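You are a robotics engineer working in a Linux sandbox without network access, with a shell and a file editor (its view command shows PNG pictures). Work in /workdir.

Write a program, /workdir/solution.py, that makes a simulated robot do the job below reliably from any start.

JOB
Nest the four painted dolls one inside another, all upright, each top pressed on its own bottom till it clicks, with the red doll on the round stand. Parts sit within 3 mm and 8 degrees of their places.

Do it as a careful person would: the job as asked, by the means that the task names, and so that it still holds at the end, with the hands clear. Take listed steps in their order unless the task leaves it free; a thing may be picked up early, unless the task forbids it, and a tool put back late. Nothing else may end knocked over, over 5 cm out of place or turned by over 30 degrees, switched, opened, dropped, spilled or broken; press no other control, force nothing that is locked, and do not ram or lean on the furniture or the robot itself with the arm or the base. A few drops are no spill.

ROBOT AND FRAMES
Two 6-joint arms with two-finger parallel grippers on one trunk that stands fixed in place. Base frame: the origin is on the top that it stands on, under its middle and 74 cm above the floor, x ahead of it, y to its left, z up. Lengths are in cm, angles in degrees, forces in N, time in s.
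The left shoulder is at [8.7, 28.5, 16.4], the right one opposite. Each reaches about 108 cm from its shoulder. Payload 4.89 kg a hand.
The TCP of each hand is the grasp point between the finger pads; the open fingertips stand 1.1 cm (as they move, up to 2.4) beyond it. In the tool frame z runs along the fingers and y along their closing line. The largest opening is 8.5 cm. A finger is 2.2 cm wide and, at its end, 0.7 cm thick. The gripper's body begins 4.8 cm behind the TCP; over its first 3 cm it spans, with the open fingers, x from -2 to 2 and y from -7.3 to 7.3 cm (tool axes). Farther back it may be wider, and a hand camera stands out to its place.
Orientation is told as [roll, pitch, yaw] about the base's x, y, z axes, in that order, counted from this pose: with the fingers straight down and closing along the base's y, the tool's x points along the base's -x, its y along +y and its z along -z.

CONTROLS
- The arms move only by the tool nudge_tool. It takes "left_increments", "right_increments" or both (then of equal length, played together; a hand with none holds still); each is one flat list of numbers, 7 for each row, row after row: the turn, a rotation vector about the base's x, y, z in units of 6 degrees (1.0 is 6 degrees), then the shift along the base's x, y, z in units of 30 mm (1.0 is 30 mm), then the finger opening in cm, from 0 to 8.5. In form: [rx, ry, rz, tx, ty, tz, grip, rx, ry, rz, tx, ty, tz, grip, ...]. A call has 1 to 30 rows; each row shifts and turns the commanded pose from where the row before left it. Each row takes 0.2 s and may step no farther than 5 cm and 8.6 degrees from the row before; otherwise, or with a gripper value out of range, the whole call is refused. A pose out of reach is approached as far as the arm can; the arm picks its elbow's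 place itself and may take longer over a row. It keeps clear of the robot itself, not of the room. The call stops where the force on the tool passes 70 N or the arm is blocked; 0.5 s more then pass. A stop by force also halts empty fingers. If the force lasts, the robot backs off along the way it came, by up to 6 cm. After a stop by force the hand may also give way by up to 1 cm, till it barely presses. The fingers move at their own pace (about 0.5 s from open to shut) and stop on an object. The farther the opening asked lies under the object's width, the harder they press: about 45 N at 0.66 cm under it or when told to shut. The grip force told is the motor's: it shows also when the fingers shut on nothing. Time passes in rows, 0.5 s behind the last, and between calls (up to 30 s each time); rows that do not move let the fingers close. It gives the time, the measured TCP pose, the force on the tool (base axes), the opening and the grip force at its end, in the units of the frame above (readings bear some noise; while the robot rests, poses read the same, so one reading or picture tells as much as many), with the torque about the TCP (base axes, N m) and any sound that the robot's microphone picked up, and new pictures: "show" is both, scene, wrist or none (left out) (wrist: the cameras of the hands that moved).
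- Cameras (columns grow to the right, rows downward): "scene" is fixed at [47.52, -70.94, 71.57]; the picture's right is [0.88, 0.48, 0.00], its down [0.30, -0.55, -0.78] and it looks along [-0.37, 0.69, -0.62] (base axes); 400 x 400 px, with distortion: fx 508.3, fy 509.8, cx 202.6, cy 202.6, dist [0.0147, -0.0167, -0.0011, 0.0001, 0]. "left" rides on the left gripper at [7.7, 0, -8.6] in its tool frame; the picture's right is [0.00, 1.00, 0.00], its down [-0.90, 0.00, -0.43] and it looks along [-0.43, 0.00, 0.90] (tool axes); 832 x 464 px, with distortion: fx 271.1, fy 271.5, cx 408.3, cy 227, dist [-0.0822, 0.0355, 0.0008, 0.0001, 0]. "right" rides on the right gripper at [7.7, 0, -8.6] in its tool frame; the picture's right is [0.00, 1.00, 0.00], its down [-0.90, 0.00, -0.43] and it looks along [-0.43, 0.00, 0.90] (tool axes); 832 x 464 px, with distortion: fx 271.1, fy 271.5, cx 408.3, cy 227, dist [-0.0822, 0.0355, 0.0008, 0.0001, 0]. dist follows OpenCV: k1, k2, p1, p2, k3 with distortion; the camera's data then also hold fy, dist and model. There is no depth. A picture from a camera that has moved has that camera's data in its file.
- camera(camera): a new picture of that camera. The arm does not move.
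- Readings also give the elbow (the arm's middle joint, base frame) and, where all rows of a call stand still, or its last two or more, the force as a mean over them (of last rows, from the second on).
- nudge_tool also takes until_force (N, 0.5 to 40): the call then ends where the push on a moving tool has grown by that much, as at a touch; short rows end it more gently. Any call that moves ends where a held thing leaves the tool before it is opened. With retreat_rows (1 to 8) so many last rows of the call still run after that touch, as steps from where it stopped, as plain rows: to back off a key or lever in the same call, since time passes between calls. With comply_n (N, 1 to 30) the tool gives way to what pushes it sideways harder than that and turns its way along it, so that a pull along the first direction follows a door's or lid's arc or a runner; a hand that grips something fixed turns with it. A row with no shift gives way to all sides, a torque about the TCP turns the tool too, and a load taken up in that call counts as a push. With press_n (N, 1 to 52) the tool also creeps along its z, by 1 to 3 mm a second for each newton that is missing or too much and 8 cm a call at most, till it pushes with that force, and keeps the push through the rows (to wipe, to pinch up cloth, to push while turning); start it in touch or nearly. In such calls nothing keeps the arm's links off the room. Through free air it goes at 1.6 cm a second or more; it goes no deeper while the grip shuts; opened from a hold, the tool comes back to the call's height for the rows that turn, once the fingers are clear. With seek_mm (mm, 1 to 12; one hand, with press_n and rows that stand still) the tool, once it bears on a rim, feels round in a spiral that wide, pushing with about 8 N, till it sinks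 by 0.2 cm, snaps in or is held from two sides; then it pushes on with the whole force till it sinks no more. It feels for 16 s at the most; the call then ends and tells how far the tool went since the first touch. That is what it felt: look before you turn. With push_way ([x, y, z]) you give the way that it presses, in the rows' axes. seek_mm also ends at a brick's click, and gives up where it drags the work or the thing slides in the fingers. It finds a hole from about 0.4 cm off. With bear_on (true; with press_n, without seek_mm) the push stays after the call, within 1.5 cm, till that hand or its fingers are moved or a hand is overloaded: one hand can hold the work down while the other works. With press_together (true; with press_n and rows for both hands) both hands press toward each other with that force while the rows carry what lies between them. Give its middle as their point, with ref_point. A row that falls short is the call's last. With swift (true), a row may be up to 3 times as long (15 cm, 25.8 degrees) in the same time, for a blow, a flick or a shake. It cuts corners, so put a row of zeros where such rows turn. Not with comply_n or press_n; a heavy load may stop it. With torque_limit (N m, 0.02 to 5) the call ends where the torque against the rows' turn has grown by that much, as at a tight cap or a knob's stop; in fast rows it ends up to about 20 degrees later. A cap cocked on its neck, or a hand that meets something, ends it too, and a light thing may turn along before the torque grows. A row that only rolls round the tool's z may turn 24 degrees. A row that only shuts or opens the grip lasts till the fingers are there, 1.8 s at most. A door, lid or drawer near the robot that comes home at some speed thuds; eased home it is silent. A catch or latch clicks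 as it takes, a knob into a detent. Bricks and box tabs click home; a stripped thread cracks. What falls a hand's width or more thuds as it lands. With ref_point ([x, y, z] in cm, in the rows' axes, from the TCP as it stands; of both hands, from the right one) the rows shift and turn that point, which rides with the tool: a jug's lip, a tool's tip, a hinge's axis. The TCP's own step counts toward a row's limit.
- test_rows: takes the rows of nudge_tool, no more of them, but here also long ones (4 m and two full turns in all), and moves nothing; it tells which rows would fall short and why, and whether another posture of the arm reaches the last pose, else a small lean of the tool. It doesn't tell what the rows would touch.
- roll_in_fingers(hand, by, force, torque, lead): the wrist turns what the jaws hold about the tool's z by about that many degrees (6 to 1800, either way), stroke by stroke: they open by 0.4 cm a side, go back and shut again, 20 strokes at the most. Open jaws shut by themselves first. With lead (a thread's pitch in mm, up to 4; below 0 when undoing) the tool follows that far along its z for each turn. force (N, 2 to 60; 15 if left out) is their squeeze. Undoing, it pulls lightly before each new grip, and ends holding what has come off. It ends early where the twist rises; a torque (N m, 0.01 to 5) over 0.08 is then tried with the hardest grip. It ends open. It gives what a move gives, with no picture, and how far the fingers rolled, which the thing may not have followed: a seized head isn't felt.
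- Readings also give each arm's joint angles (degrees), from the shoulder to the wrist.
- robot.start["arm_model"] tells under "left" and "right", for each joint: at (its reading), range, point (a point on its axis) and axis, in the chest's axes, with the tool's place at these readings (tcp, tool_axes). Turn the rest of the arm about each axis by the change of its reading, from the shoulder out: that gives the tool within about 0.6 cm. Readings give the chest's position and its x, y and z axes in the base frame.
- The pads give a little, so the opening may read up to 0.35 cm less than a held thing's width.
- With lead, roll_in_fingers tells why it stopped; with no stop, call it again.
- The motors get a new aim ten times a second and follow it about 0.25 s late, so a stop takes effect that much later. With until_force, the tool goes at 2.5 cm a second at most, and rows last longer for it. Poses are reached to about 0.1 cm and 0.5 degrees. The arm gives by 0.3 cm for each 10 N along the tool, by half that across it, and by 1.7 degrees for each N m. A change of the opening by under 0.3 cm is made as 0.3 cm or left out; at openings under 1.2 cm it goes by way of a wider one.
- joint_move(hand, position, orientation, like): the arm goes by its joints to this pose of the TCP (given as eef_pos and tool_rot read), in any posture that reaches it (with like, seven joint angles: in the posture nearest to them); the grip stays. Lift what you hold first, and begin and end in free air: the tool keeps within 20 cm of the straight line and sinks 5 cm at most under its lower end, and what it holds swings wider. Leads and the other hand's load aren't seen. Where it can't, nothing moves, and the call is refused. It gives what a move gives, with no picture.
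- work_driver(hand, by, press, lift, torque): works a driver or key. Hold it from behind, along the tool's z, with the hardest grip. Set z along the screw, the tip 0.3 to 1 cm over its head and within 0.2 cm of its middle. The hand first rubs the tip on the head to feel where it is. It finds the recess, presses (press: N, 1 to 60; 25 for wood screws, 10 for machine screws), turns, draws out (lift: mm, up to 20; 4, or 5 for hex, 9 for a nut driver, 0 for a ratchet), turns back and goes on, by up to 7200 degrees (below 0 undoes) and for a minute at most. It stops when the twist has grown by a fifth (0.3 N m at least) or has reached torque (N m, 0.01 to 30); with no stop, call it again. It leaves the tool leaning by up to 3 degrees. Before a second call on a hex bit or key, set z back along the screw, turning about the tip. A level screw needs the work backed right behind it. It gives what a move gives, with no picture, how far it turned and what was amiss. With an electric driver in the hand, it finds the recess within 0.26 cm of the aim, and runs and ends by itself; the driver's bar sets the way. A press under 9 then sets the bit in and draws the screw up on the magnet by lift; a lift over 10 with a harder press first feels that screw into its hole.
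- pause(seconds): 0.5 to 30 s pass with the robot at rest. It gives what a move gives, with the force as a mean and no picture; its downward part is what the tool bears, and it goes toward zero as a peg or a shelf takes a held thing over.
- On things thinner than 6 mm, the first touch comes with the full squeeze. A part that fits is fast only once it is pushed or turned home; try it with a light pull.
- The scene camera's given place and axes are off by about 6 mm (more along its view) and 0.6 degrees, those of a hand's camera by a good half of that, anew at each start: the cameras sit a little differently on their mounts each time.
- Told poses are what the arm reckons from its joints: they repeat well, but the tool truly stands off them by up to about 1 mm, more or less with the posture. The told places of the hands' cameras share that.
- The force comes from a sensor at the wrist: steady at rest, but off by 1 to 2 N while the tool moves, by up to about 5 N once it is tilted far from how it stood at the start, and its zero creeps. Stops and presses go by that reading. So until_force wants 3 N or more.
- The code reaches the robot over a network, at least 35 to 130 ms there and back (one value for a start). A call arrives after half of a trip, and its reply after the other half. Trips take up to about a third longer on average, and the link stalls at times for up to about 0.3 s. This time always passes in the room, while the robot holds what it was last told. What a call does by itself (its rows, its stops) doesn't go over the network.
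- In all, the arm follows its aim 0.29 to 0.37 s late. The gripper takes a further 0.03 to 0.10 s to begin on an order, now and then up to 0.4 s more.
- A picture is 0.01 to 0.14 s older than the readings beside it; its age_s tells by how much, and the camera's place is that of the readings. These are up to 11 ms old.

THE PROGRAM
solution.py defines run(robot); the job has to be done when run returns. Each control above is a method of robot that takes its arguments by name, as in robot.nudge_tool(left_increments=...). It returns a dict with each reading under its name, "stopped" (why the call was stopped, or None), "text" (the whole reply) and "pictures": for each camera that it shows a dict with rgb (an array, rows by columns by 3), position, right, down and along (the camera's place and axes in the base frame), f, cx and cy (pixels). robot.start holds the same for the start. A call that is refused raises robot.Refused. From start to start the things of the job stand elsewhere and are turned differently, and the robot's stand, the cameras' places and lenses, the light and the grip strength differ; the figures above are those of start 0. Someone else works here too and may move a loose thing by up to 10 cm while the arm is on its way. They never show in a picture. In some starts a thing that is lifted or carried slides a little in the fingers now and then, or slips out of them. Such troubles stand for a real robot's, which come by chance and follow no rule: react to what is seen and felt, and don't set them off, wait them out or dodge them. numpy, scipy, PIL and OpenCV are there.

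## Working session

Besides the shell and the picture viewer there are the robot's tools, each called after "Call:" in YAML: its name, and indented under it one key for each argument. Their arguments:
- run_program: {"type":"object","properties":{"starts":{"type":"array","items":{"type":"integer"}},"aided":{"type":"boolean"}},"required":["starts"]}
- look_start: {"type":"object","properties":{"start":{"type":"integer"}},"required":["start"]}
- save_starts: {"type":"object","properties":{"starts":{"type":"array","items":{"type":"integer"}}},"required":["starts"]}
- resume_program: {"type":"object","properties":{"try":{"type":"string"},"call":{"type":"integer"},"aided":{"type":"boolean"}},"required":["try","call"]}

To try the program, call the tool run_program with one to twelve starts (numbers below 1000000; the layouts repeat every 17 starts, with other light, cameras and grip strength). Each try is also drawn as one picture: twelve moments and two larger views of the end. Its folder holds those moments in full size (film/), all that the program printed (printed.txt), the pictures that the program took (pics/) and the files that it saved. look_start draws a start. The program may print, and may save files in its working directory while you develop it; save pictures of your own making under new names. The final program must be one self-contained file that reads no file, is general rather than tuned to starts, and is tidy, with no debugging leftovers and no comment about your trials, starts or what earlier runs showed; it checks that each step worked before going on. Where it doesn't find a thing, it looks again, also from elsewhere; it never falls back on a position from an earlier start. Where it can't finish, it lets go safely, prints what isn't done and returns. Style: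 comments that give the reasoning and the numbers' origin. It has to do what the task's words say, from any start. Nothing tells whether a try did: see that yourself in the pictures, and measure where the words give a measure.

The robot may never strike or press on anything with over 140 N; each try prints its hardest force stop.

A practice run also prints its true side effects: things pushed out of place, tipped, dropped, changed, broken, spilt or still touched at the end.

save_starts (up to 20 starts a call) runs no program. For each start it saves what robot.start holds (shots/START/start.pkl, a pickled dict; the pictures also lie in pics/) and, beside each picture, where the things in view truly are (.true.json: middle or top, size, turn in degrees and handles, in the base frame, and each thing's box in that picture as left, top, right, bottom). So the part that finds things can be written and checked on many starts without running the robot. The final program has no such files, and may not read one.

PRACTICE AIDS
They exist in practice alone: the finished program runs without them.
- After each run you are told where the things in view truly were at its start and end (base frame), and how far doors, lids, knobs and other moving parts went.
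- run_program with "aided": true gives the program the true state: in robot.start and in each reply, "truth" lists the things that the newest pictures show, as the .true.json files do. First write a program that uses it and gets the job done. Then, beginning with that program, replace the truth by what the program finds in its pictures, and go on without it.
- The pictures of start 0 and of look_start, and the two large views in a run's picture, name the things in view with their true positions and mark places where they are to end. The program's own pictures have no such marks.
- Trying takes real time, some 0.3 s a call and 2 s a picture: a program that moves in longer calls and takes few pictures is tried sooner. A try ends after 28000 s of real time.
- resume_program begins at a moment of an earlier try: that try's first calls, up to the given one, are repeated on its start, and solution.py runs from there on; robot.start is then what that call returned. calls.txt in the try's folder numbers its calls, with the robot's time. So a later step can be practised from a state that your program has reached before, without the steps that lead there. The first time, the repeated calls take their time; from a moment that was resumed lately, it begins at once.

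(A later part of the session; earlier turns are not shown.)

```bash
cd /workdir; cat dev/p1_vision.py; cat dev/t_detect.py; cat dev/base.py
```

```text
"""Nest four painted dolls and leave them on the round stand.

The dolls are closed from the inside out: a doll sticks out of the next
bottom and can be held by its head, while fingers would not fit between two
bottoms. Every part is a turned shape of known outline. It is found by its
colours and then measured by fitting that outline to the edges in a hand
camera's picture. A loop picks the next step from what was last seen, so a
part that was moved or dropped is simply looked for and handled again.

Lengths are in cm, angles in degrees, forces in N, all in the base frame.
"""
import itertools

import cv2
import numpy as np
from scipy.optimize import least_squares
from scipy.spatial.transform import Rotation

UP = np.array([0.0, 0.0, 1.0])


def unit(vectors):
    return vectors / np.linalg.norm(vectors, axis=-1, keepdims=True)


def level_distance(a, b):
    return float(np.hypot(a[0] - b[0], a[1] - b[1]))


def angle_between(a, b):
    return float(np.degrees(np.arccos(np.clip(np.dot(a, b), -1, 1))))


def frames_about(axes):
    """Right-handed frames (as columns) whose third axis is the given one."""
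    helper = np.where(np.abs(axes[..., :1]) < 0.8, [1.0, 0, 0], [0, 1.0, 0])
    second = unit(np.cross(axes, helper))
    return np.stack([np.cross(second, axes), second, axes], axis=-1)


# --------------------------------------------------------------------------
# The parts
# --------------------------------------------------------------------------

# What a pixel can show. Grey stands for the robot, the floor and the like.
GREY, TABLE, YELLOW, GREEN, BLUE, RED, WOOD, HOLLOW, BROWN = range(9)

# Measures of the parts, taken from side views of them. All four dolls share
# one outline, given as (radius / greatest radius, height / full height).
DOLL_SIZES = {YELLOW: ("yellow", 1.04, 4.0), GREEN: ("green", 1.66, 6.6),
              BLUE: ("blue", 2.28, 9.2), RED: ("red", 2.90, 11.8)}
DOLL_OUTLINE = np.array([
    (0.66, 0.00), (0.80, 0.06), (0.91, 0.14), (0.97, 0.23), (0.99, 0.32),
    (0.99, 0.42), (0.97, 0.49), (0.90, 0.56), (0.77, 0.63), (0.70, 0.69),
    (0.70, 0.77), (0.66, 0.84), (0.57, 0.90), (0.44, 0.95), (0.25, 0.985)])
SEAM = 0.42          # top meets bottom at this share of the height
LIP_HEIGHT = 0.5     # the bare cone above the seam, on which the top sits
LIP_TAPER = 0.28     # it narrows by this much, which guides the top home
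WALL = 0.48          # greatest radius less the radius of the mouth
FLOOR = 0.4          # thickness of a bottom's floor, found by touch
STAND_OUTLINE = [(5.36, 0.0), (5.36, 0.73), (4.38, 1.92)]
STAND_SEAT = 1.65    # height of the recess's floor, found by touch
STAND_TABS = 7.4     # its two brass tabs reach this far from its middle


class Grip:
    """Where a part is held: the height of its widest ring there, the width
    of that ring, and how far the fingertips go past it."""

    def __init__(self, height, width, depth):
        self.height, self.width, self.depth = height, width, depth


class Shape:
    """A turned part, with its origin in the middle of its lower face.

    coats gives the colour of each stretch of the outline, the two end faces
    included. mouth is the (radius, height) of a bottom's opening."""

    def __init__(self, name, paint, outline, coats, grips=(), mouth=None):
        self.name, self.paint = name, paint
        self.grips, self.mouth = grips, mouth
        outline = np.asarray(outline, float)
        self.radius, self.height = outline.max(axis=0)
        self.profile = np.vstack([(0, 0), outline, (0, self.height)])
        step = np.diff(self.profile, axis=0)
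        self.lengths = np.linalg.norm(step, axis=1)
        self.slopes = unit(np.column_stack([step[:, 1], -step[:, 0]]))
        self._scatter_spots(np.asarray(coats))

    def _scatter_spots(self, coats, count=360):
        """Spots of equal area all over the skin, on a golden-angle spiral."""
        radii = self.profile[:, 0]
        areas = np.pi * self.lengths * (radii[:-1] + radii[1:])
        share = (np.arange(count) + 0.5) / count * areas.sum()
        stretch = np.searchsorted(np.cumsum(areas), share)
        part = 1 - (np.cumsum(areas)[stretch] - share) / areas[stretch]
        r0, r1 = radii[stretch], radii[stretch + 1]
        radius = np.sqrt(r0 ** 2 + part * (r1 ** 2 - r0 ** 2))
        along = stretch + part * (r0 + r1) / (r0 + radius)
        turn = np.arange(count) * np.pi * (3 - np.sqrt(5))
        self.spots = self.points(along, turn)
        self.spot_normals = self._swing(self.slopes[stretch], turn)
        self.spot_coats = coats[stretch]
        self.spot_area = areas.sum() / count

    @staticmethod
    def _swing(flat, turn):
        return np.column_stack([flat[:, 0] * np.cos(turn),
                                flat[:, 0] * np.sin(turn), flat[:, 1]])

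    def points(self, along, turn):
        """Points of the skin; along counts the profile's corners."""
        corners = np.arange(len(self.profile))
        flat = [np.interp(along, corners, c) for c in self.profile.T]
        return self._swing(np.column_stack(flat), turn)

    def depth_below_origin(self, axes):
        """How far the lowest point lies under the origin, for these axes."""
        upright = np.asarray(axes)[..., 2:]
        radii, heights = self.profile.T
        lean = np.sqrt(np.maximum(0, 1 - upright ** 2))
        return (radii * lean - heights * upright).max(axis=-1)

    def hides(self, eye, points, slack):
        """Which points the body, grown by slack, hides from the eye."""
        rays = unit(points - eye)
        nearest = rays @ (UP * self.height / 2 - eye)
        reach = np.hypot(self.radius, self.height / 2) + slack
        steps = nearest[:, None] + np.linspace(-reach, reach, 48)
        walk = eye + steps[..., None] * rays[:, None]
        radii, heights = self.profile[1:-1].T
        inside = (np.hypot(walk[..., 0], walk[..., 1])
                  < np.interp(walk[..., 2], heights, radii) + slack)
        inside &= np.abs(walk[..., 2] - self.height / 2) < self.height / 2 + slack
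        if slack > 0:       # another body hides only what lies behind it
            inside &= steps < np.linalg.norm(points - eye, axis=1)[:, None]
        return inside.any(axis=1)

    def contour(self, eye, spacing=0.12):
        """The outline as the eye sees it: points, their outward directions,
        and which of them belong to the mouth rather than to the skin.

        A sight line grazes each conical stretch along two straight lines;
        arcs of the corner rings join them."""
        bearing, span = np.arctan2(eye[1], eye[0]), np.hypot(eye[0], eye[1])
        offset = (self.slopes * (self.profile[:-1] - (0, eye[2]))).sum(axis=1)
        cosine = offset / np.maximum(self.slopes[:, 0] * span, 1e-9)
        graze = np.arccos(np.clip(cosine, -1, 1))
        marks = []
        for i, length in enumerate(self.lengths):
            sweep = graze[i] - graze[i - 1] if i else 0
            count = int(round(sweep * self.profile[i, 0] / spacing))
            marks += [(i, graze[i] - sweep * (k + 0.5) / count)
                      for k in range(count)]
            count = int(round(length / spacing)) if abs(cosine[i]) < 1 else 0
            marks += [(i + (k + 0.5) / count, graze[i]) for k in range(count)]
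        along, turn = np.array(marks).T
        along, turn = np.tile(along, 2), bearing + np.concatenate([turn, -turn])
        points = self.points(along, turn)
        keep = ~self.hides(eye, points, -0.03)
        points, turn = points[keep], turn[keep]
        outward = points - UP * self.height / 2
        skin = len(points)
        if self.mouth and eye[2] > self.mouth[1] + 1:
            ring = np.arange(0, 2 * np.pi, spacing / self.mouth[0])
            rim = self._swing(np.tile(self.mouth, (len(ring), 1)), ring)
            points, turn = np.vstack([points, rim]), np.concatenate([turn, ring])
            outward = np.vstack([outward, rim * (1, 1, 0)])
        tangent = np.column_stack([-np.sin(turn), np.cos(turn), 0 * turn])
        normals = unit(np.cross(tangent, points - eye))
        normals *= np.sign((normals * outward).sum(axis=1))[:, None]
        return points, normals, np.arange(len(points)) >= skin


def doll_shapes(paint):
    """The whole doll, its top and its bottom."""
    name, radius, height = DOLL_SIZES[paint]
    outline = np.vstack([DOLL_OUTLINE, (0.04, 1.0)]) * (radius, height)
    seam = SEAM * height
    upper = outline[outline[:, 1] > seam - 0.01] - (0, seam)
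    lower = outline[outline[:, 1] < seam + 0.01]
    lip = (radius - LIP_TAPER, seam + LIP_HEIGHT)
    mouth = (radius - WALL, seam + LIP_HEIGHT)

    # The head is widest at 0.76 of the height and the fingertips end in the
    # neck, where the shoulders back them up under a push. The belly is a
    # short cylinder below the seam.
    def head(cut):
        return Grip(0.76 * height - cut, 1.43 * radius, 0.105 * height)
    belly = Grip(0.37 * height, 2 * radius, 0.08 * height)
    return (Shape(f"{name} doll", paint, outline, [paint] * (len(outline) + 1),
                  (head(0), belly)),
            Shape(f"{name} top", paint, upper, [HOLLOW] + [paint] * len(upper),
                  (head(seam),)),
            Shape(f"{name} bottom", paint, np.vstack([lower, lip, mouth]),
                  [paint] * len(lower) + [WOOD, WOOD, HOLLOW], (belly,), mouth))


DOLL, TOP, BOTTOM = ({paint: doll_shapes(paint)[i] for paint in DOLL_SIZES}
                     for i in range(3))
STAND = Shape("stand", BROWN, STAND_OUTLINE, [BROWN] * 4)


class Body:
    """A shape somewhere: its origin and the direction of its axis."""

    def __init__(self, shape, origin, axis=UP):
        self.shape = shape
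        self.origin, self.axis = np.array(origin, float), np.array(axis, float)

    @property
    def middle(self):
        return self.origin + self.axis * self.shape.height / 2

    @property
    def tilt(self):
        return angle_between(self.axis, UP)

    @property
    def lowest(self):
        return self.origin[2] - self.shape.depth_below_origin(self.axis)

    @property
    def highest(self):
        return self.origin[2] + self.shape.depth_below_origin(-self.axis)

    def to_own(self, points):
        return (points - self.origin) @ frames_about(self.axis)

    def from_own(self, points):
        return self.origin + points @ frames_about(self.axis).T

    def moved(self, turn, shift):
        return Body(self.shape, turn @ self.origin + shift, turn @ self.axis)

    def distance(self, points):
        """From points to the cylinder that encloses the shape."""
        own = self.to_own(points)
        half = self.shape.height / 2
        radial = np.hypot(own[..., 0], own[..., 1]) - self.shape.radius
        axial = np.abs(own[..., 2] - half) - half
        return (np.hypot(np.maximum(radial, 0), np.maximum(axial, 0))
                + np.minimum(np.maximum(radial, axial), 0))


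# --------------------------------------------------------------------------
# Pictures
# --------------------------------------------------------------------------

def _evidence_table():
    """How much a pixel's colour (column) speaks for a coat (row)."""
    table = np.full((9, 9), -0.4)       # faces, flowers, things in front
    table[:, GREY], table[:, TABLE] = 0.0, -1.0
    table[YELLOW:RED + 1, YELLOW:RED + 1] = -1.0
    table[GREEN:RED + 1, YELLOW] = 0.0  # each doll has yellow trimmings
    table[RED, BROWN] = table[BROWN, HOLLOW] = table[HOLLOW, BROWN] = 0.0
    table[WOOD, HOLLOW] = 0.0           # a lip in the shade
    np.fill_diagonal(table, 1.0)
    return table


EVIDENCE = _evidence_table()


class View:
    """A picture with its camera. mount corrects the camera's told place by
    a shift (cm) and a turn (radians) in its own axes."""

    def __init__(self, picture, mount=np.zeros(6)):
        self.picture = picture
        self.rgb = picture["rgb"].astype(np.float32)
        self.remount(mount)
        smooth = cv2.GaussianBlur(self.rgb, (0, 0), 0.7) + 4
        self.table_colour = self._table_colour(smooth)
        self.colours = self._classify(smooth / self.table_colour)

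    def remount(self, mount):
        told = np.array([self.picture[k] for k in ("right", "down", "along")])
        self.axes = Rotation.from_rotvec(mount[3:]).as_matrix() @ told
        self.eye = np.array(self.picture["position"]) + mount[:3] @ told

    def project(self, points):
        """Pixels of points; what is behind the lens lands far outside."""
        lens = self.picture
        x, y, z = np.moveaxis((points - self.eye) @ self.axes.T, -1, 0)
        x, y = x / np.maximum(z, 1e-3), y / np.maximum(z, 1e-3)
        k1, k2, p1, p2, k3 = lens["dist"]
        r2 = np.minimum(x * x + y * y, 5.0)     # beyond the picture's corners
        gain = 1 + r2 * (k1 + r2 * (k2 + r2 * k3))
        u = x * gain + 2 * p1 * x * y + p2 * (r2 + 2 * x * x)
        v = y * gain + 2 * p2 * x * y + p1 * (r2 + 2 * y * y)
        return np.stack([lens["f"] * u + lens["cx"],
                         lens["fy"] * v + lens["cy"]], axis=-1)

    def on_level(self, pixels, height):
        """Where the sight lines of pixels meet a level plane."""
        lens = self.picture
        matrix = np.array([[lens["f"], 0, lens["cx"]],
                           [0, lens["fy"], lens["cy"]], [0, 0, 1]])
        flat = cv2.undistortPoints(np.reshape(pixels, (-1, 1, 2)).astype(float),
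                                   matrix, np.array(lens["dist"], float))[:, 0]
        rays = np.column_stack([flat, np.ones(len(flat))]) @ self.axes
        drop = np.minimum(rays[:, 2:], -1e-3)
        return self.eye + rays * (height - self.eye[2]) / drop

    def shows(self, pixels, border=0):
        size = np.array(self.rgb.shape[1::-1]) - 1
        return ((pixels >= border) & (pixels <= size - border)).all(axis=-1)

    def colours_at(self, pixels):
        inside = self.shows(pixels)
        u, v = np.moveaxis(np.rint(pixels * inside[..., None]).astype(int), -1, 0)
        return np.where(inside, self.colours[v, u], GREY)

    def _table_colour(self, smooth):
        """The commonest colour between the arms' feet. Dividing by it takes
        out the light's and the camera's tint and brightness."""
        v, u = np.mgrid[0:smooth.shape[0]:6, 0:smooth.shape[1]:6].reshape(2, -1)
        x, y, _ = self.on_level(np.column_stack([u, v]), 0).T
        between = (x > -10) & (x < 58) & (np.abs(y) < 42)
        colours = smooth[v, u][between if between.sum() > 200 else ...]
        light = colours.sum(axis=1)
        colours = colours[light > 0.5 * np.percentile(light, 85)]
        tints = np.log(colours[:, [0, 2]] / colours[:, [1]])
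        trials = tints[::max(1, len(tints) // 100)]
        near = np.linalg.norm(tints - trials[:, None], axis=2) < 0.08
        return np.median(colours[near[near.sum(axis=1).argmax()]], axis=0)

    @staticmethod
    def _classify(ratio):
        """The bounds lie in the gaps between the clusters that the coats
        form in log(red / green) and log(blue / green), with the table at 0."""
        red = np.log(ratio[..., 0] / ratio[..., 1])
        blue = np.log(ratio[..., 2] / ratio[..., 1])
        light = ratio.mean(axis=2)
        warm = (red > 0.21) & (blue > -0.42) & (blue < 0.3 * red + 0.05)
        rules = [
            (RED, (red > 0.72) & (blue > -0.55)),
            (YELLOW, (blue < -0.62) & (red > 0.05)),
            (GREEN, (red < -0.22) & (blue < 0.02)),
            (BLUE, (red < -0.08) & (blue > 0.5)),
            (TABLE, (red + 0.8 * blue < 0.16) & (np.abs(red) < 0.24)
             & (np.abs(blue) < 0.4) & (light > 0.35)),
            (BROWN, warm & (red > 0.42)),
            (WOOD, warm & (light > 0.68) & (blue > -0.28)),
            (HOLLOW, warm & (light <= 0.68))]
        return np.select([rule for _, rule in rules],
                         [colour for colour, _ in rules], GREY).astype(np.uint8)

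    def blobs(self, colours, height, least_area):
        """The middles of patches of these colours, put at a given height."""
        mask = np.isin(self.colours, colours).astype(np.uint8)
        mask = cv2.morphologyEx(mask, cv2.MORPH_CLOSE, np.ones((3, 3)))
        _, _, stats, middles = cv2.connectedComponentsWithStats(mask)
        if len(middles) < 2:
            return np.empty((0, 3))
        places = self.on_level(middles[1:], height)
        scale = (places - self.eye) @ self.axes[2] / self.picture["f"]
        areas = stats[1:, cv2.CC_STAT_AREA]
        return places[(areas >= 10) & (areas * scale ** 2 > least_area)]

    def edges(self, body, reach, screens=()):
        """Edges within reach (pixels) of the body's contour: the contour's
        points in the body's frame, the edges' pixels and their normals, and
        how many points were tried. screens are bodies that may hide it."""
        own, normals, mouth = body.shape.contour(body.to_own(self.eye))
        points = body.from_own(own)
        pixels = self.project(points)
        across = unit(self.project(body.from_own(own + 0.02 * normals)) - pixels)
        tried = self.shows(pixels, reach + 3)
        for screen in screens:
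            tried &= ~screen.shape.hides(screen.to_own(self.eye),
                                         screen.to_own(points), 0.12)
        steps = np.arange(-reach - 1.25, reach + 1.3, 0.25)
        lines = pixels[:, None] + steps[:, None] * across[:, None]
        aside = (across[:, ::-1] * (1, -1))[:, None]
        seen = sum(cv2.remap(self.rgb, (lines + k * aside).astype(np.float32),
                             None, cv2.INTER_LINEAR) for k in (-1, 0, 1)) / 3
        # The fingers are far darker than the table, and hide what they touch.
        tried &= mouth | (seen[:, -1].sum(axis=1) > 0.35 * self.table_colour.sum())
        seen = (seen / self.table_colour) ** GAMMA
        # Shadows only darken the table, so along the skin tint counts for
        # more than brightness, and the outermost clear edge is taken.
        seen -= 0.7 * seen.mean(axis=2, keepdims=True) * ~mouth[:, None, None]
        slope = np.linalg.norm(seen[:, 6:] - seen[:, :-6], axis=2)
        before, here, after = slope[:, :-4], slope[:, 2:-2], slope[:, 4:]
        least = np.where(mouth, 0.9, 0.35) * here.max(axis=1)
        peaks = ((here >= slope[:, 1:-3]) & (here > slope[:, 3:-1])
                 & (here > np.maximum(least, 0.05)[:, None]))
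        best = np.arange(len(own)), peaks.shape[1] - 1 - peaks[:, ::-1].argmax(axis=1)
        bend = np.minimum(before[best] - 2 * here[best] + after[best], -1e-6)
        offset = steps[5:-5][best[1]] + np.clip(
            0.25 * (before[best] - after[best]) / bend, -0.25, 0.25)
        found = tried & peaks.any(axis=1)
        edges = pixels + offset[:, None] * across
        return own[found], edges[found], across[found], int(tried.sum())


GAMMA = 1.0

# --------------------------------------------------------------------------
# Finding and measuring
# --------------------------------------------------------------------------

def match(shape, origins, axes, views, spots=...):
    """For each pose, how well the pictures' colours agree with the shape:
    near 1 for a full match, 0 if hidden, -1 on the bare table."""
    frames = frames_about(axes).transpose(0, 2, 1)
    points = origins[:, None] + shape.spots[spots] @ frames
    normals = shape.spot_normals[spots] @ frames
    agreed, area = 0.0, 20.0     # a few pixels alone shall not convince
    for view in views:
        sight = view.eye - points
        depth = np.maximum(-sight @ view.axes[2], 1.0)
        pixels = view.project(points)
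        weight = (np.maximum(0, (normals * sight).sum(axis=2)) / depth ** 3
                  * shape.spot_area * view.picture["f"] ** 2 * view.shows(pixels))
        evidence = EVIDENCE[shape.spot_coats[spots], view.colours_at(pixels)]
        agreed = agreed + (weight * evidence).sum(axis=1)
        area = area + weight.sum(axis=1)
    return agreed / area


def agreement(body, views, spots=...):
    return float(match(body.shape, body.origin[None], body.axis[None],
                       views, spots)[0])


def settle(body, views, shift, lean=0.0, rise=0.0, spots=...):
    """The best matching pose near the body's, by a narrowing random search,
    and its score. Without rise its lowest point keeps its height."""
    shape, rng = body.shape, np.random.default_rng(0)
    middle, axis = body.middle, body.axis
    rounds, count = (9, 90) if lean else (5, 40)
    for narrowing in 0.68 ** np.arange(rounds):
        noise = rng.normal(size=(2, count, 3)) * narrowing
        noise[:, 0] = 0
        axes = unit(axis + noise[0] * np.radians(lean))
        origins = middle + noise[1] * (shift, shift, rise) - axes * shape.height / 2
        resting = shape.depth_below_origin(axes)
        origins[:, 2] = (np.maximum(origins[:, 2], resting) if rise
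                         else resting + body.lowest)
        scores = match(shape, origins, axes, views, spots)
        best = np.argsort(-scores)[:4]
        axis = unit(axes[best].mean(axis=0))
        middle = origins[best].mean(axis=0) + axis * shape.height / 2
    return Body(shape, origins[best[0]], axes[best[0]]), float(scores[best[0]])


def misfit(view, body, own, edges, across):
    return ((view.project(body.from_own(own)) - edges) * across).sum(axis=1)


def measure(body, views, rise=0.0, lean=0.0, screens=(), reach=5):
    """The body fitted to the edges, and the share of its contour that lies
    within a pixel of one. rise and lean tell how unsure its height and its
    axis are; at 0 they stay as they are."""
    spread = np.array([0.5, 0.5, rise, np.radians(lean), np.radians(lean)])
    frame = frames_about(body.axis)

    def posed(values):
        change = values * spread
        axis = unit(body.axis + frame[:, :2] @ change[3:])
        return Body(body.shape, body.middle + change[:3]
                    - axis * body.shape.height / 2, axis)

    def misfits(values):
        return np.concatenate([misfit(view, posed(values), *trace[:3])
                               for view, trace in zip(views, traces)])

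    values = np.zeros(5)
    for pixels in (reach, 3, 2):
        traces = [view.edges(posed(values), pixels, screens) for view in views]
        if sum(len(trace[0]) for trace in traces) < 12:
            return body, 0.0
        values = least_squares(lambda v: np.concatenate([misfits(v), v]), values,
                               loss="cauchy", f_scale=pixels / 4, max_nfev=12).x
    close = (np.abs(misfits(values)) < 1).sum()
    return posed(values), close / sum(trace[3] for trace in traces)


def candidates(shape, views, fallen):
    """(score, body) for each place on the table where the shape may be,
    the best first. With fallen it may also lie or stand on its head."""
    colours = [shape.paint] + ([WOOD, HOLLOW] if shape.mouth else [])
    places = []
    for view in views:
        for place in view.blobs(colours, 0.6 * shape.height, 0.5 * shape.radius ** 2):
            # The arms reach no farther than this.
            if (-25 < place[0] < 75 and abs(place[1]) < 70
                    and all(level_distance(place, p) > 1 for p in places)):
                places.append(place)
    stances = [(UP[None], 0.0)]
    if fallen:
        turns = np.radians(np.arange(0, 360, 20))
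        stances.append((np.column_stack([np.cos(turns), np.sin(turns), 0 * turns]), 10.0))
        if shape.mouth:
            stances.append((-UP[None], 0.0))
    found = []
    for place, (axes, lean) in itertools.product(places, stances):
        origins = place - axes * shape.height / 2
        origins[:, 2] = shape.depth_below_origin(axes)
        scores = match(shape, origins, axes, views)
        for i in np.argsort(-scores)[:3]:
            if scores[i] > -0.45:
                body, score = settle(Body(shape, origins[i], axes[i]), views, 0.9, lean)
                found.append((score, body))
    return sorted(found, key=lambda entry: -entry[0])


def calibrate(views, stand):
    """The camera's mount and the stand, from views of it from all sides.
    Also gives the typical misfit in pixels."""
    # The mount is off by about 0.4 cm and 0.35 degrees, says its maker.
    spread = np.array([0.4] * 3 + [np.radians(0.35)] * 3 + [1.0] * 2)

    def solution(values):
        change = values * spread
        for view in views:
            view.remount(change[:6])
        return change[:6], Body(STAND, stand.origin + (*change[6:], 0))

    def misfits(values):
        body = solution(values)[1]
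        return np.concatenate([misfit(view, body, *trace[:3])
                               for view, trace in zip(views, traces)] + [values])

    values = np.zeros(8)
    guesses = [settle(stand, [view], 0.6)[0] for view in views]
    for reach in (9, 5, 3, 2):
        traces = [view.edges(body, reach) for view, body in zip(views, guesses)]
        values = least_squares(misfits, values, loss="cauchy",
                               f_scale=reach / 4, max_nfev=20).x
        guesses = [solution(values)[1]] * len(views)
    return *solution(values), float(np.median(np.abs(misfits(values))))


import pickle,glob,time,sys
from p1_vision import *
PAL=np.array([(128,128,128),(0,0,0),(0,255,255),(0,255,0),(255,0,0),(0,0,255),(200,230,255),(120,0,120),(30,90,170)],np.uint8)
NAMES={'little yellow doll':DOLL[YELLOW]}
for p in (GREEN,BLUE,RED):
    n=DOLL_SIZES[p][0]; NAMES[n+' doll top']=TOP[p]; NAMES[n+' doll bottom']=BOTTOM[p]
if __name__=='__main__':
  ims=[]
  for d in sorted(glob.glob('../runs/008_*')):
    L=pickle.load(open(d+'/log.pkl','rb')); t0=time.time()
    V=[View(o['pictures'][c]) for a,c,o in L if a=='survey']
    T={t['name']:t for t in L[0][2]['truth']}
    line=d[-8:]
    for n,s in list(NAMES.items())+[('stand',STAND)]:
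        c=candidates(s,V,False)
        if not c: line+=' NONE'; continue
        b=c[0][1]; other=[x for x,y in c if level_distance(y.origin,b.origin)>3]
        line+=f" {c[0][0]:.2f}/{other[0] if other else -1:.2f}/"+(f"{level_distance(b.origin,T[n]['centre']):.1f}" if n in T else str(b.origin[:2].round(1)))
    print(line,round(time.time()-t0,1))
    if len(ims)<6:
        k=[3,4,1,5,8,9][len(ims)]; v=View(L[k][2]['pictures'][L[k][1]]); im=np.zeros((464,832,3),np.uint8); im[:v.colours.shape[0],:v.colours.shape[1]]=PAL[v.colours]; ims.append(im[:400,:750])
  cv2.imwrite('/tmp/a.png',np.vstack([np.hstack(ims[i*2:i*2+2]) for i in range(3)]))
import numpy as np, pickle, time
from scipy.spatial.transform import Rotation as Rot
R0=np.diag([-1.,1,-1])
def rot_of(rpy): return Rot.from_euler('xyz',rpy,degrees=True).as_matrix()
class H:
    def __init__(s,robot): s.r=robot; s.last=robot.start; s.log=[]
    def pose(s,h): return np.array(s.last[h+'_eef_pos'],float), rot_of(s.last[h+'_tool_rot'])
    def rows(s,h,p,rpy,g,step=4.5):
        p0,Ra=s.pose(h); e0=np.array(s.last[h+'_tool_rot'],float); e1=np.array(rpy,float)
        az=s.last[h+'_joint angles'][0]*(1 if h=='right' else -1)
        e0[2]=(e0[2]-az+180)%360-180+az
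        d=np.array(p)-p0
        n=int(max(1,np.ceil(np.linalg.norm(d)/step),np.ceil(np.linalg.norm(e1-e0)/7.5)))
        out=[]
        for i in range(1,n+1):
            Rb=rot_of(e0+(e1-e0)*i/n); rv=np.degrees(Rot.from_matrix(Rb@Ra.T).as_rotvec()); Ra=Rb
            out.append(list(rv/6)+list(d/n/3)+[g])
        return out
    def show(s,h,tag):
        l=s.last
        print(tag,'->',l[h+'_eef_pos'],l[h+'_tool_rot'],'F',l[h+'_force'],'T',l[h+'_wrist_torque'],'o',l[h+'_opening'],l[h+'_gripper_force'],l['stopped'],l['clock'],{k:v for k,v in l.items() if not k.startswith(('left_','right_','chest','right j','left j')) and k not in('text','stopped','clock','pictures','truth')} or '')
    def raw(s,h,rows,**k):
        s.last=s.r.nudge_tool(**{h+'_increments':[float(x) for r in rows for x in r]},**k); s.show(h,'raw')
    def go(s,h,p,rpy,g=8.5,step=4.5,**k):
        rows=s.rows(h,p,rpy,g,step)
        for i in range(0,len(rows),30):
            s.last=s.r.nudge_tool(**{h+'_increments':[float(x) for r in rows[i:i+30] for x in r]},**k)
        s.show(h,f'go {np.round(p,2)} {rpy}')
    def pic(s,c,tag):
        o=s.r.camera(camera=c); s.log.append((tag,c,o,{k:v for k,v in s.last.items() if k!='pictures'})); return o
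```

```bash
cd /workdir; cat solution.py; ls runs/008_start2/pics | head -30; cat dev/fitprof.py; cat dev/geo.py
```

```text
import numpy as np, pickle, time
from scipy.spatial.transform import Rotation as Rot
R0=np.diag([-1.,1,-1])
def rot_of(rpy): return Rot.from_euler('xyz',rpy,degrees=True).as_matrix()
class H:
    def __init__(s,robot): s.r=robot; s.last=robot.start; s.log=[]
    def pose(s,h): return np.array(s.last[h+'_eef_pos'],float), rot_of(s.last[h+'_tool_rot'])
    def rows(s,h,p,rpy,g,step=4.5):
        p0,Ra=s.pose(h); e0=np.array(s.last[h+'_tool_rot'],float); e1=np.array(rpy,float)
        az=s.last[h+'_joint angles'][0]*(1 if h=='right' else -1)
        e0[2]=(e0[2]-az+180)%360-180+az
        d=np.array(p)-p0
        n=int(max(1,np.ceil(np.linalg.norm(d)/step),np.ceil(np.linalg.norm(e1-e0)/7.5)))
        out=[]
        for i in range(1,n+1):
            Rb=rot_of(e0+(e1-e0)*i/n); rv=np.degrees(Rot.from_matrix(Rb@Ra.T).as_rotvec()); Ra=Rb
            out.append(list(rv/6)+list(d/n/3)+[g])
        return out
    def show(s,h,tag):
        l=s.last
        print(tag,'->',l[h+'_eef_pos'],l[h+'_tool_rot'],'F',l[h+'_force'],'T',l[h+'_wrist_torque'],'o',l[h+'_opening'],l[h+'_gripper_force'],l['stopped'],l['clock'],{k:v for k,v in l.items() if not k.startswith(('left_','right_','chest','right j','left j')) and k not in('text','stopped','clock','pictures','truth')} or '')
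    def raw(s,h,rows,**k):
        s.last=s.r.nudge_tool(**{h+'_increments':[float(x) for r in rows for x in r]},**k); s.show(h,'raw')
    def go(s,h,p,rpy,g=8.5,step=4.5,**k):
        rows=s.rows(h,p,rpy,g,step)
        for i in range(0,len(rows),30):
            s.last=s.r.nudge_tool(**{h+'_increments':[float(x) for r in rows[i:i+30] for x in r]},**k)
        s.show(h,f'go {np.round(p,2)} {rpy}')
    def pic(s,c,tag):
        o=s.r.camera(camera=c); s.log.append((tag,c,o,{k:v for k,v in s.last.items() if k!='pictures'})); return o
def run(robot):
    h=H(robot); h.show=lambda *a: None
    T={t['name']:t for t in robot.start['truth']}
    h.log.append(('start','scene',robot.start,{}))
    h.go('left',[50,42,34],[0,0,0]); h.go('right',[50,-42,34],[0,0,0]); h.pic('scene','scene')
    for arm,s in (('left',1),('right',-1)):
        for p in ([48,16*s,30],[24,10*s,30]):
            h.go(arm,p,[0,25,0]); h.last=robot.pause(seconds=.5); h.pic(arm,'survey')
            if np.linalg.norm(h.pose(arm)[0]-p)>.5: print('short',arm,p,h.last['text'][:200])
        h.go(arm,[33,8*s,13],[0,0,0]); h.last=robot.pause(seconds=.5); h.pic(arm,'close')
        h.go(arm,[33,8*s,11],[0,0,-110*s]); h.last=robot.pause(seconds=.5); h.pic(arm,'close')
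        h.go(arm,[50,42*s,34],[0,0,0])
    pickle.dump([(a,b,{'pictures':{b:c['pictures'][b]},'truth':c['truth']}) for a,b,c,d in h.log],open('log.pkl','wb'))
000_left.json
000_left.png
000_right.json
000_right.png
000_scene.json
000_scene.png
003_scene.json
003_scene.png
006_left.json
006_left.png
010_left.json
010_left.png
013_left.json
013_left.png
017_left.json
017_left.png
022_right.json
022_right.png
025_right.json
025_right.png
029_right.json
029_right.png
033_right.json
033_right.png
import pickle,sys
from geo import *
np.set_printoptions(precision=3,suppress=True,linewidth=170)
L=pickle.load(open('../runs/004_start1/log.pkl','rb'))
L9=pickle.load(open('../runs/002_start9/log.pkl','rb'))
obs=[]; pos={}
for tag,c,o,l in L:
    T={t['name']:t for t in o['truth']}; T['stand']={'centre':[30.455772748544906,5.034005074338904,0],'box':1}
    v=View(o['pictures'][c])
    for n,t in T.items():
        if 'doll' not in n and n!='stand': continue
        if n!=tag: continue
        key=(n,1,tuple(t['centre'][:2])); pos[key]=np.array(t['centre'][:2],float); obs.append((v,c+'1',key))
for tag,c,o in L9:
    T={t['name']:t for t in o['truth']}; T['stand']={'centre':[30.,-0.0,0]}
    if tag in T and tag!='stand':
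        key=(tag,9,tuple(T[tag]['centre'][:2])); pos[key]=np.array(key[2],float); obs.append((View(o['pictures'][c]),c+'9',key))
D={'red':(2.9,5.47,6.8),'blue':(2.28,4.37,5.33),'green':(1.66,3.27,3.8)}
TZ=np.array([0,.12,.25,.37,.48,.6,.72,.82,.9,.96,1.]); TR=np.array([1,.99,.93,.8,.7,.69,.69,.62,.48,.3,.05])
BZ=np.array([0,.12,.3,.5,.7,.85]); BR=np.array([.68,.78,.88,.95,.99,1])
YZ=np.array([0,.1,.2,.3,.4,.5,.6,.7,.8,.88,.95,1]); YR=np.array([.7,.85,.95,1,1,.98,.85,.7,.69,.6,.4,.05])
P={}
for c,(r,hb,ht) in D.items():
    P[c+' doll top']=np.r_[TR*r,ht]; P[c+' doll bottom']=np.r_[BR*r,hb-.4,r-.3,hb,r-.48]
P['little yellow doll']=np.r_[YR*1.05,4.0]
P['stand']=np.array([5.433665879914622,.5,4.37126343622762,1.5849585615868425,2.5499036711327787])
def prof(n,p):
    if n.endswith('top'): a=np.c_[p[:-1],TZ*p[-1]]
    elif n.endswith('bottom'): a=np.r_[np.c_[p[:6],BZ/BZ[-1]*p[6]],[[p[7],p[8]]]]
    elif n=='stand': a=np.array([[p[0],0],[p[0],p[1]],[p[2],p[3]]])
    else: a=np.c_[p[:-1],YZ*p[-1]]
    return np.r_[[[0,0]],a,[[0,a[-1,1]]]]
def rings(n,p):
    if n.endswith('bottom'): return [(p[9],p[8],None)]
    if n=='stand': return [(p[4],p[3],-1),(p[2],p[3],1)]
    return []
P0={k:v.copy() for k,v in P.items()}
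mounts={k:np.zeros(6) for k in {o[1] for o in obs}}
def pack(): return np.concatenate([*mounts.values(),*pos.values(),*P.values()])
def unpack(x):
    i=0
    for d in (mounts,pos,P):
        for k in d: d[k]=x[i:i+len(d[k])]; i+=len(d[k])
for it,reach in enumerate([10,9,8,6,5,4,3,3,2.5,2.5,2.5,2.5]):
    data=[]
    for v,m,key in obs:
        v.set(mounts[m]); n=key[0]; O=np.r_[pos[key],0]; pr=prof(n,P[n]); cam=v.p-O
        o,M=outline(pr,cam,.12); e,nn,ok=find_edges(v,pts(pr,o)+O,M,reach)
        data.append((v,m,key,'o',o[ok],e[ok],nn[ok]))
        if it>2:
          for j,(r,z,near) in enumerate(rings(n,P[n])):
            a,M=ring(r,z,cam,.15,near); X=np.c_[r*np.cos(a),r*np.sin(a),z+0*a]+O
            e,nn,ok=find_edges(v,X,M,reach,False); data.append((v,m,key,j,a[ok],e[ok],nn[ok]))
    def one(d):
        v,m,key,j,o,e,nn=d; v.set(mounts[m]); n=key[0]; O=np.r_[pos[key],0]
        if j=='o': X=pts(prof(n,P[n]),o)+O
        else: r,z,_=rings(n,P[n])[j]; X=np.c_[r*np.cos(o),r*np.sin(o),z+0*o]+O
        return ((v.project(X)-e)*nn).sum(1)
    def res(x):
        unpack(x)
        return np.concatenate([one(d) for d in data]+[np.r_[m[:3]/.3,m[3:]/.006] for m in mounts.values()]+[(pos[k]-k[2])/(.08 if k[0]!='stand' else 1) for k in pos]+[(P[k]-P0[k])/(.02 if it<2 else .3) for k in P])
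    x=pack()
    for _ in range(3):
        r=res(x); J=np.array([(res(x+1e-4*e)-r)/1e-4 for e in np.eye(len(x))]).T
        w=1/(1+(r/(reach/5))**2); w[-len(x):]=1
        x=x-np.linalg.solve(J.T@(J*w[:,None]),J.T@(r*w))
    r=res(x); print(it,len(r),np.median(abs(r)),flush=True)
for k,m in mounts.items(): print(k,m[:3],np.degrees(m[3:]))
for k in pos: print(k,pos[k])
for k in P: print(k,P[k]); 
for k in P: print(k,'rel',P[k]/P[k][0 if 'top' in k else 4 if k=='stand' else 5])
pickle.dump((mounts,pos,P),open('fit.pkl','wb'))
ims=[]
for d in data:
    if d[3]=='o':
        v=d[0]; r=one(d); c=d[5].mean(0); S=2
        im=cv2.resize(cv2.getRectSubPix(v.img[:,:,::-1].astype(np.uint8).copy(),(190,190),tuple(c)),None,fx=S,fy=S,interpolation=cv2.INTER_CUBIC)
        for dd in data:
            if dd[0] is v:
                for q in dd[5]+one(dd)[:,None]*dd[6]:
                    q=(q-c+95)*S-.5; cv2.circle(im,(int(round(q[0])),int(round(q[1]))),0,(255,0,255),-1)
        ims.append(im)
sel=[3,6,17,20,31,32,33,41]
cv2.imwrite('/tmp/a.png',np.vstack([np.hstack([ims[j] for j in sel[i*4:i*4+4]]) for i in range(2)]))
import numpy as np, cv2
from scipy.spatial.transform import Rotation as Rot
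from scipy.optimize import least_squares
class View:
    def __init__(s,pic,mount=np.zeros(6)):
        s.pic=pic; s.img=pic['rgb'].astype(np.float32)
        s.R0=np.array([pic['right'],pic['down'],pic['along']],float); s.p0=np.array(pic['position'],float)
        s.set(mount)
    def set(s,m):
        s.R=Rot.from_rotvec(m[3:]).as_matrix()@s.R0; s.p=s.p0+m[:3]@s.R0
    def project(s,X):
        c=(X-s.p)@s.R.T; x=c[...,0]/c[...,2]; y=c[...,1]/c[...,2]
        k1,k2,p1,p2,k3=s.pic['dist']; r2=x*x+y*y; k=1+r2*(k1+r2*(k2+r2*k3))
        return np.stack([s.pic['f']*(x*k+2*p1*x*y+p2*(r2+2*x*x))+s.pic['cx'], s.pic['fy']*(y*k+p1*(r2+2*y*y)+2*p2*x*y)+s.pic['cy']],-1)
    def sample(s,uv):
        return cv2.remap(s.img,uv[...,0].astype(np.float32),uv[...,1].astype(np.float32),cv2.INTER_LINEAR,borderMode=cv2.BORDER_REPLICATE)
def outline(prof,cam,step):
    """returns (s index float, phi) samples; cam in object frame"""
    rho=np.hypot(cam[0],cam[1]); a0=np.arctan2(cam[1],cam[0])
    d=np.diff(prof,axis=0); L=np.linalg.norm(d,axis=1); n=np.stack([d[:,1],-d[:,0]],1)/L[:,None]
    c=(n[:,0]*prof[:-1,0]+n[:,1]*(prof[:-1,1]-cam[2]))/(np.maximum(n[:,0],1e-6)*rho)
    ph=np.arccos(np.clip(c,-1,1)); out=[]
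    for i in range(len(d)):
        if i>0 and ph[i]>ph[i-1]:
            k=int(round((ph[i]-ph[i-1])*prof[i,0]/step))
            out+=[(i,ph[i-1]+(ph[i]-ph[i-1])*(j+.5)/k,1) for j in range(k)]
        if abs(c[i])<1:
            k=max(1,int(round(L[i]/step))); out+=[(i+(j+.5)/k,ph[i],0) for j in range(k)]
    o=np.array(out); o=np.vstack([o,o*[1,-1,1]]); o[:,1]+=a0
    X=pts(prof,o)
    ray=X-cam
    zs=np.linspace(prof[:,1].min()+.01,prof[:,1].max()-.01,60); rs=np.interp(zs,prof[1:-1,1],prof[1:-1,0])
    t=(zs[None]-cam[2])/ray[:,2:3]
    rad=np.hypot(cam[0]+t*ray[:,:1],cam[1]+t*ray[:,1:2])
    keep=(rad-rs).min(1)>-0.03
    i=np.minimum(o[:,0].astype(int),len(d)-1); cs,sn=np.cos(o[:,1]),np.sin(o[:,1])
    nn=np.where(o[:,2:3]==1,n[i]+n[i-1],n[i]); N=np.stack([nn[:,0]*cs,nn[:,0]*sn,nn[:,1]],1)
    m=np.cross(np.stack([-sn,cs,0*cs],1),ray); m*=np.sign((m*N).sum(1))[:,None]; m/=np.linalg.norm(m,axis=1)[:,None]
    return o[keep],m[keep]
def pts(prof,o):
    k=np.arange(len(prof)); r=np.interp(o[:,0],k,prof[:,0]); z=np.interp(o[:,0],k,prof[:,1])
    return np.stack([r*np.cos(o[:,1]),r*np.sin(o[:,1]),z],1)
def ring(r,z,cam,step,near=None):
    k=int(2*np.pi*r/step); a=np.arange(k)*2*np.pi/k
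    if near is not None: a=a[np.cos(a-np.arctan2(cam[1],cam[0]))*near>0.35]
    X=np.stack([r*np.cos(a),r*np.sin(a),z+0*a],1); m=np.cross(np.stack([-np.sin(a),np.cos(a),0*a],1),X-cam)
    m*=np.sign((m[:,:2]*X[:,:2]).sum(1))[:,None]; m/=np.linalg.norm(m,axis=1)[:,None]
    return a,m
def find_edges(v,X,M,reach,outer=True):
    uv=v.project(X); n=v.project(X+.02*M)-uv; n/=np.linalg.norm(n,axis=1)[:,None]
    t=np.arange(-reach-1.5,reach+1.51,.25); tg=np.stack([-n[:,1],n[:,0]],1)
    P=uv[:,None]+t[None,:,None]*n[:,None]
    C=sum(v.sample(P+k*tg[:,None]) for k in(-1,0,1))/3
    u=np.median(v.img[:300:4,::4].reshape(-1,3),0); u/=np.linalg.norm(u)
    if outer: C=C-0.7*(C@u)[...,None]*u
    g=np.linalg.norm(C[:,6:]-C[:,:-6],axis=2); tt=t[3:-3]
    pk=(g[:,1:-1]>=g[:,:-2])&(g[:,1:-1]>g[:,2:])&(g[:,1:-1]>(0.35 if outer else .99)*g[:,1:-1].max(1)[:,None])&(g[:,1:-1]>7)
    j=pk.shape[1]-1-np.argmax(pk[:,::-1],1)+1; ok=pk.any(1); r=np.arange(len(X))
    j=np.clip(j,2,g.shape[1]-3)
    a,b,c=g[r,j-2],g[r,j],g[r,j+2]; off=tt[j]+np.clip(.5*(a-c)/np.minimum(a-2*b+c,-1e-6),-1,1)*.5
    h,w=v.img.shape[:2]; ok&=(uv[:,0]>5)&(uv[:,0]<w-5)&(uv[:,1]>5)&(uv[:,1]<h-5)
    e=uv+off[:,None]*n
    ok&=(v.sample((e+3*n)[:,None])[:,0].max(1)>60)
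    return e,n,ok
```

View /workdir/start0/pics/000_scene.png

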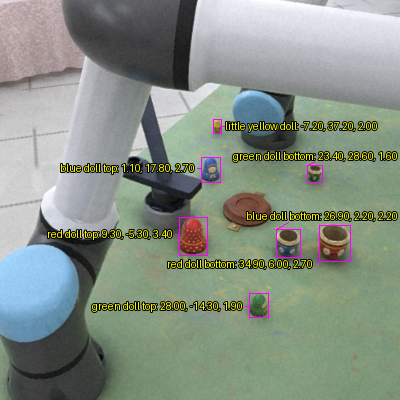

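```bash
cd /workdir; python3 -c "
import cv2,numpy as np
fs=['006_left','010_left','017_left','025_right']
ims=[cv2.imread('runs/008_start2/pics/%s.png'%f) for f in fs]
cv2.imwrite('/tmp/a.png',np.vstack([np.hstack(ims[:2]),np.hstack(ims[2:])]))
"; cat > dev/t_log.py <<'E'
import pickle
L=pickle.load(open('/workdir/runs/005_start16/log.pkl','rb'))
for a,c,o,l in L: print(a,c,l[c+'_eef_pos'] if c!='scene' else '',l.get(c+'_tool_rot'),l.get(c+'_opening'))
print(L[0][3].keys())
E
python3 dev/t_log.py; nproc
```

```text
little yellow doll right [21.13, -6.24, 12.03] [0.2, 0.0, 20.1] 3.89
pre little yellow doll right [21.13, -6.28, 4.92] [-0.3, 0.1, 20.1] 3.89
held little yellow doll right [21.13, -6.3, 5.03] [-0.3, 0.1, 20.1] 1.48
lifted little yellow doll right [21.05, -6.36, 12.96] [0.2, 0.0, 20.1] 1.48
over little yellow doll right [14.47, -2.83, 14.97] [-0.1, -0.4, 20.0] 1.48
near little yellow doll right [14.37, -2.91, 7.06] [0.2, 0.1, 20.0] 1.48
touch little yellow doll right [14.37, -2.91, 5.67] [0.1, 0.1, 20.0] 1.48
done little yellow doll right [14.43, -2.88, 12.67] [-0.1, 0.0, 20.0] 2.97
green doll top right [41.15, 4.58, 11.97] [0.1, -0.4, 20.0] 4.76
pre green doll top right [41.22, 4.61, 4.0] [-0.2, 0.3, 20.0] 4.76
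held green doll top right [41.23, 4.6, 3.99] [-0.2, 0.2, 20.0] 2.35
lifted green doll top right [41.21, 4.61, 11.98] [-0.1, 0.0, 20.0] 2.35
over green doll top right [14.39, -2.91, 14.01] [-0.1, 0.0, 20.0] 2.35
near green doll top right [14.43, -2.93, 8.22] [-0.1, 0.0, 20.0] 2.35
touch green doll top right [14.39, -2.93, 6.75] [0.3, -0.2, 20.0] 2.35
pressed green doll top right [14.57, -2.63, 6.49] [0.6, -0.8, 20.0] 2.41
done green doll top right [14.33, -2.95, 11.69] [-0.3, 0.7, 20.0] 3.81
green doll bottom right [14.45, -2.61, 11.99] [-0.2, 0.1, 20.0] 4.79
pre green doll bottom right [14.55, -2.58, 6.76] [-0.2, 0.1, 20.0] 4.79
held green doll bottom right [14.53, -2.58, 6.77] [0.1, -0.5, 20.0] 2.35
lifted green doll bottom right [14.51, -2.58, 14.73] [-0.1, 0.1, 20.0] 2.35
over green doll bottom right [25.5, 13.99, 16.77] [-0.1, 0.1, 20.0] 2.35
near green doll bottom right [25.48, 13.97, 8.86] [0.2, 0.1, 20.0] 2.35
touch green doll bottom right [25.52, 14.0, 7.17] [0.2, 0.1, 20.0] 2.35
done green doll bottom right [25.5, 13.98, 14.16] [0.0, -0.3, 20.0] 3.75
blue doll top right [27.11, -14.38, 11.97] [-0.2, 0.4, 20.0] 5.63
pre blue doll top right [27.08, -14.44, 4.51] [0.1, -0.4, 20.0] 5.63
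held blue doll top right [27.08, -14.43, 4.51] [-0.3, -0.2, 20.0] 3.28
lifted blue doll top right [27.18, -14.37, 12.62] [0.1, -0.1, 20.0] 3.28
over blue doll top right [25.58, 13.97, 14.4] [0.0, -0.1, 20.1] 3.28
near blue doll top right [25.62, 13.97, 9.91] [0.0, -0.1, 20.0] 3.28
touch blue doll top right [25.73, 14.02, 8.75] [0.0, -0.1, 20.0] 3.28
pressed blue doll top right [25.84, 14.24, 8.25] [0.8, -0.2, 19.5] 3.33
done blue doll top right [25.72, 13.96, 13.74] [-0.3, 0.4, 20.1] 4.73
blue doll bottom right [25.79, 14.29, 12.04] [-0.1, -0.1, 20.1] 5.71
pre blue doll bottom right [25.8, 14.26, 8.39] [0.1, 0.4, 20.1] 5.71
held blue doll bottom right [25.8, 14.25, 8.4] [0.1, 0.4, 20.1] 3.28
lifted blue doll bottom right [25.74, 14.35, 16.45] [-0.1, 0.0, 19.6] 3.28
over blue doll bottom right [36.62, -4.16, 18.25] [0.1, 0.0, 20.1] 3.28
near blue doll bottom right [36.57, -4.25, 10.42] [-0.3, 0.1, 19.6] 3.28
touch blue doll bottom right [36.7, -4.21, 8.79] [0.0, -0.5, 20.1] 3.28
done blue doll bottom right [36.66, -4.19, 15.83] [-0.2, 0.3, 20.1] 4.68
red doll top right [15.02, 11.97, 12.01] [0.3, 0.0, 20.0] 6.55
pre red doll top right [15.03, 12.06, 5.15] [0.0, -0.5, 20.0] 6.55
held red doll top right [15.03, 12.05, 5.15] [0.0, -0.5, 20.0] 4.17
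lifted red doll top right [14.99, 11.98, 13.1] [-0.1, 0.2, 20.0] 4.17
over red doll top right [36.61, -3.98, 15.2] [0.0, 0.2, 20.0] 4.17
near red doll top right [36.61, -3.99, 11.53] [0.1, -0.2, 20.0] 4.17
touch red doll top right [36.57, -4.04, 10.49] [0.2, -0.2, 20.0] 4.17
pressed red doll top right [36.76, -3.88, 9.84] [0.0, -0.8, 20.1] 4.2
done red doll top right [36.5, -4.01, 15.5] [0.0, 0.3, 20.1] 5.6
dict_keys(['stopped', 'text', 'clock', 'left_eef_pos', 'left_tool_rot', 'left_force', 'left_mean force', 'left_wrist_torque', 'left_opening', 'left_gripper_force', 'left_joint angles', 'left_elbow', 'right_eef_pos', 'right_tool_rot', 'right_force', 'right_mean force', 'right_wrist_torque', 'right_opening', 'right_gripper_force', 'right_joint angles', 'right_elbow', 'chest position', 'chest axes', 'truth'])
2
```

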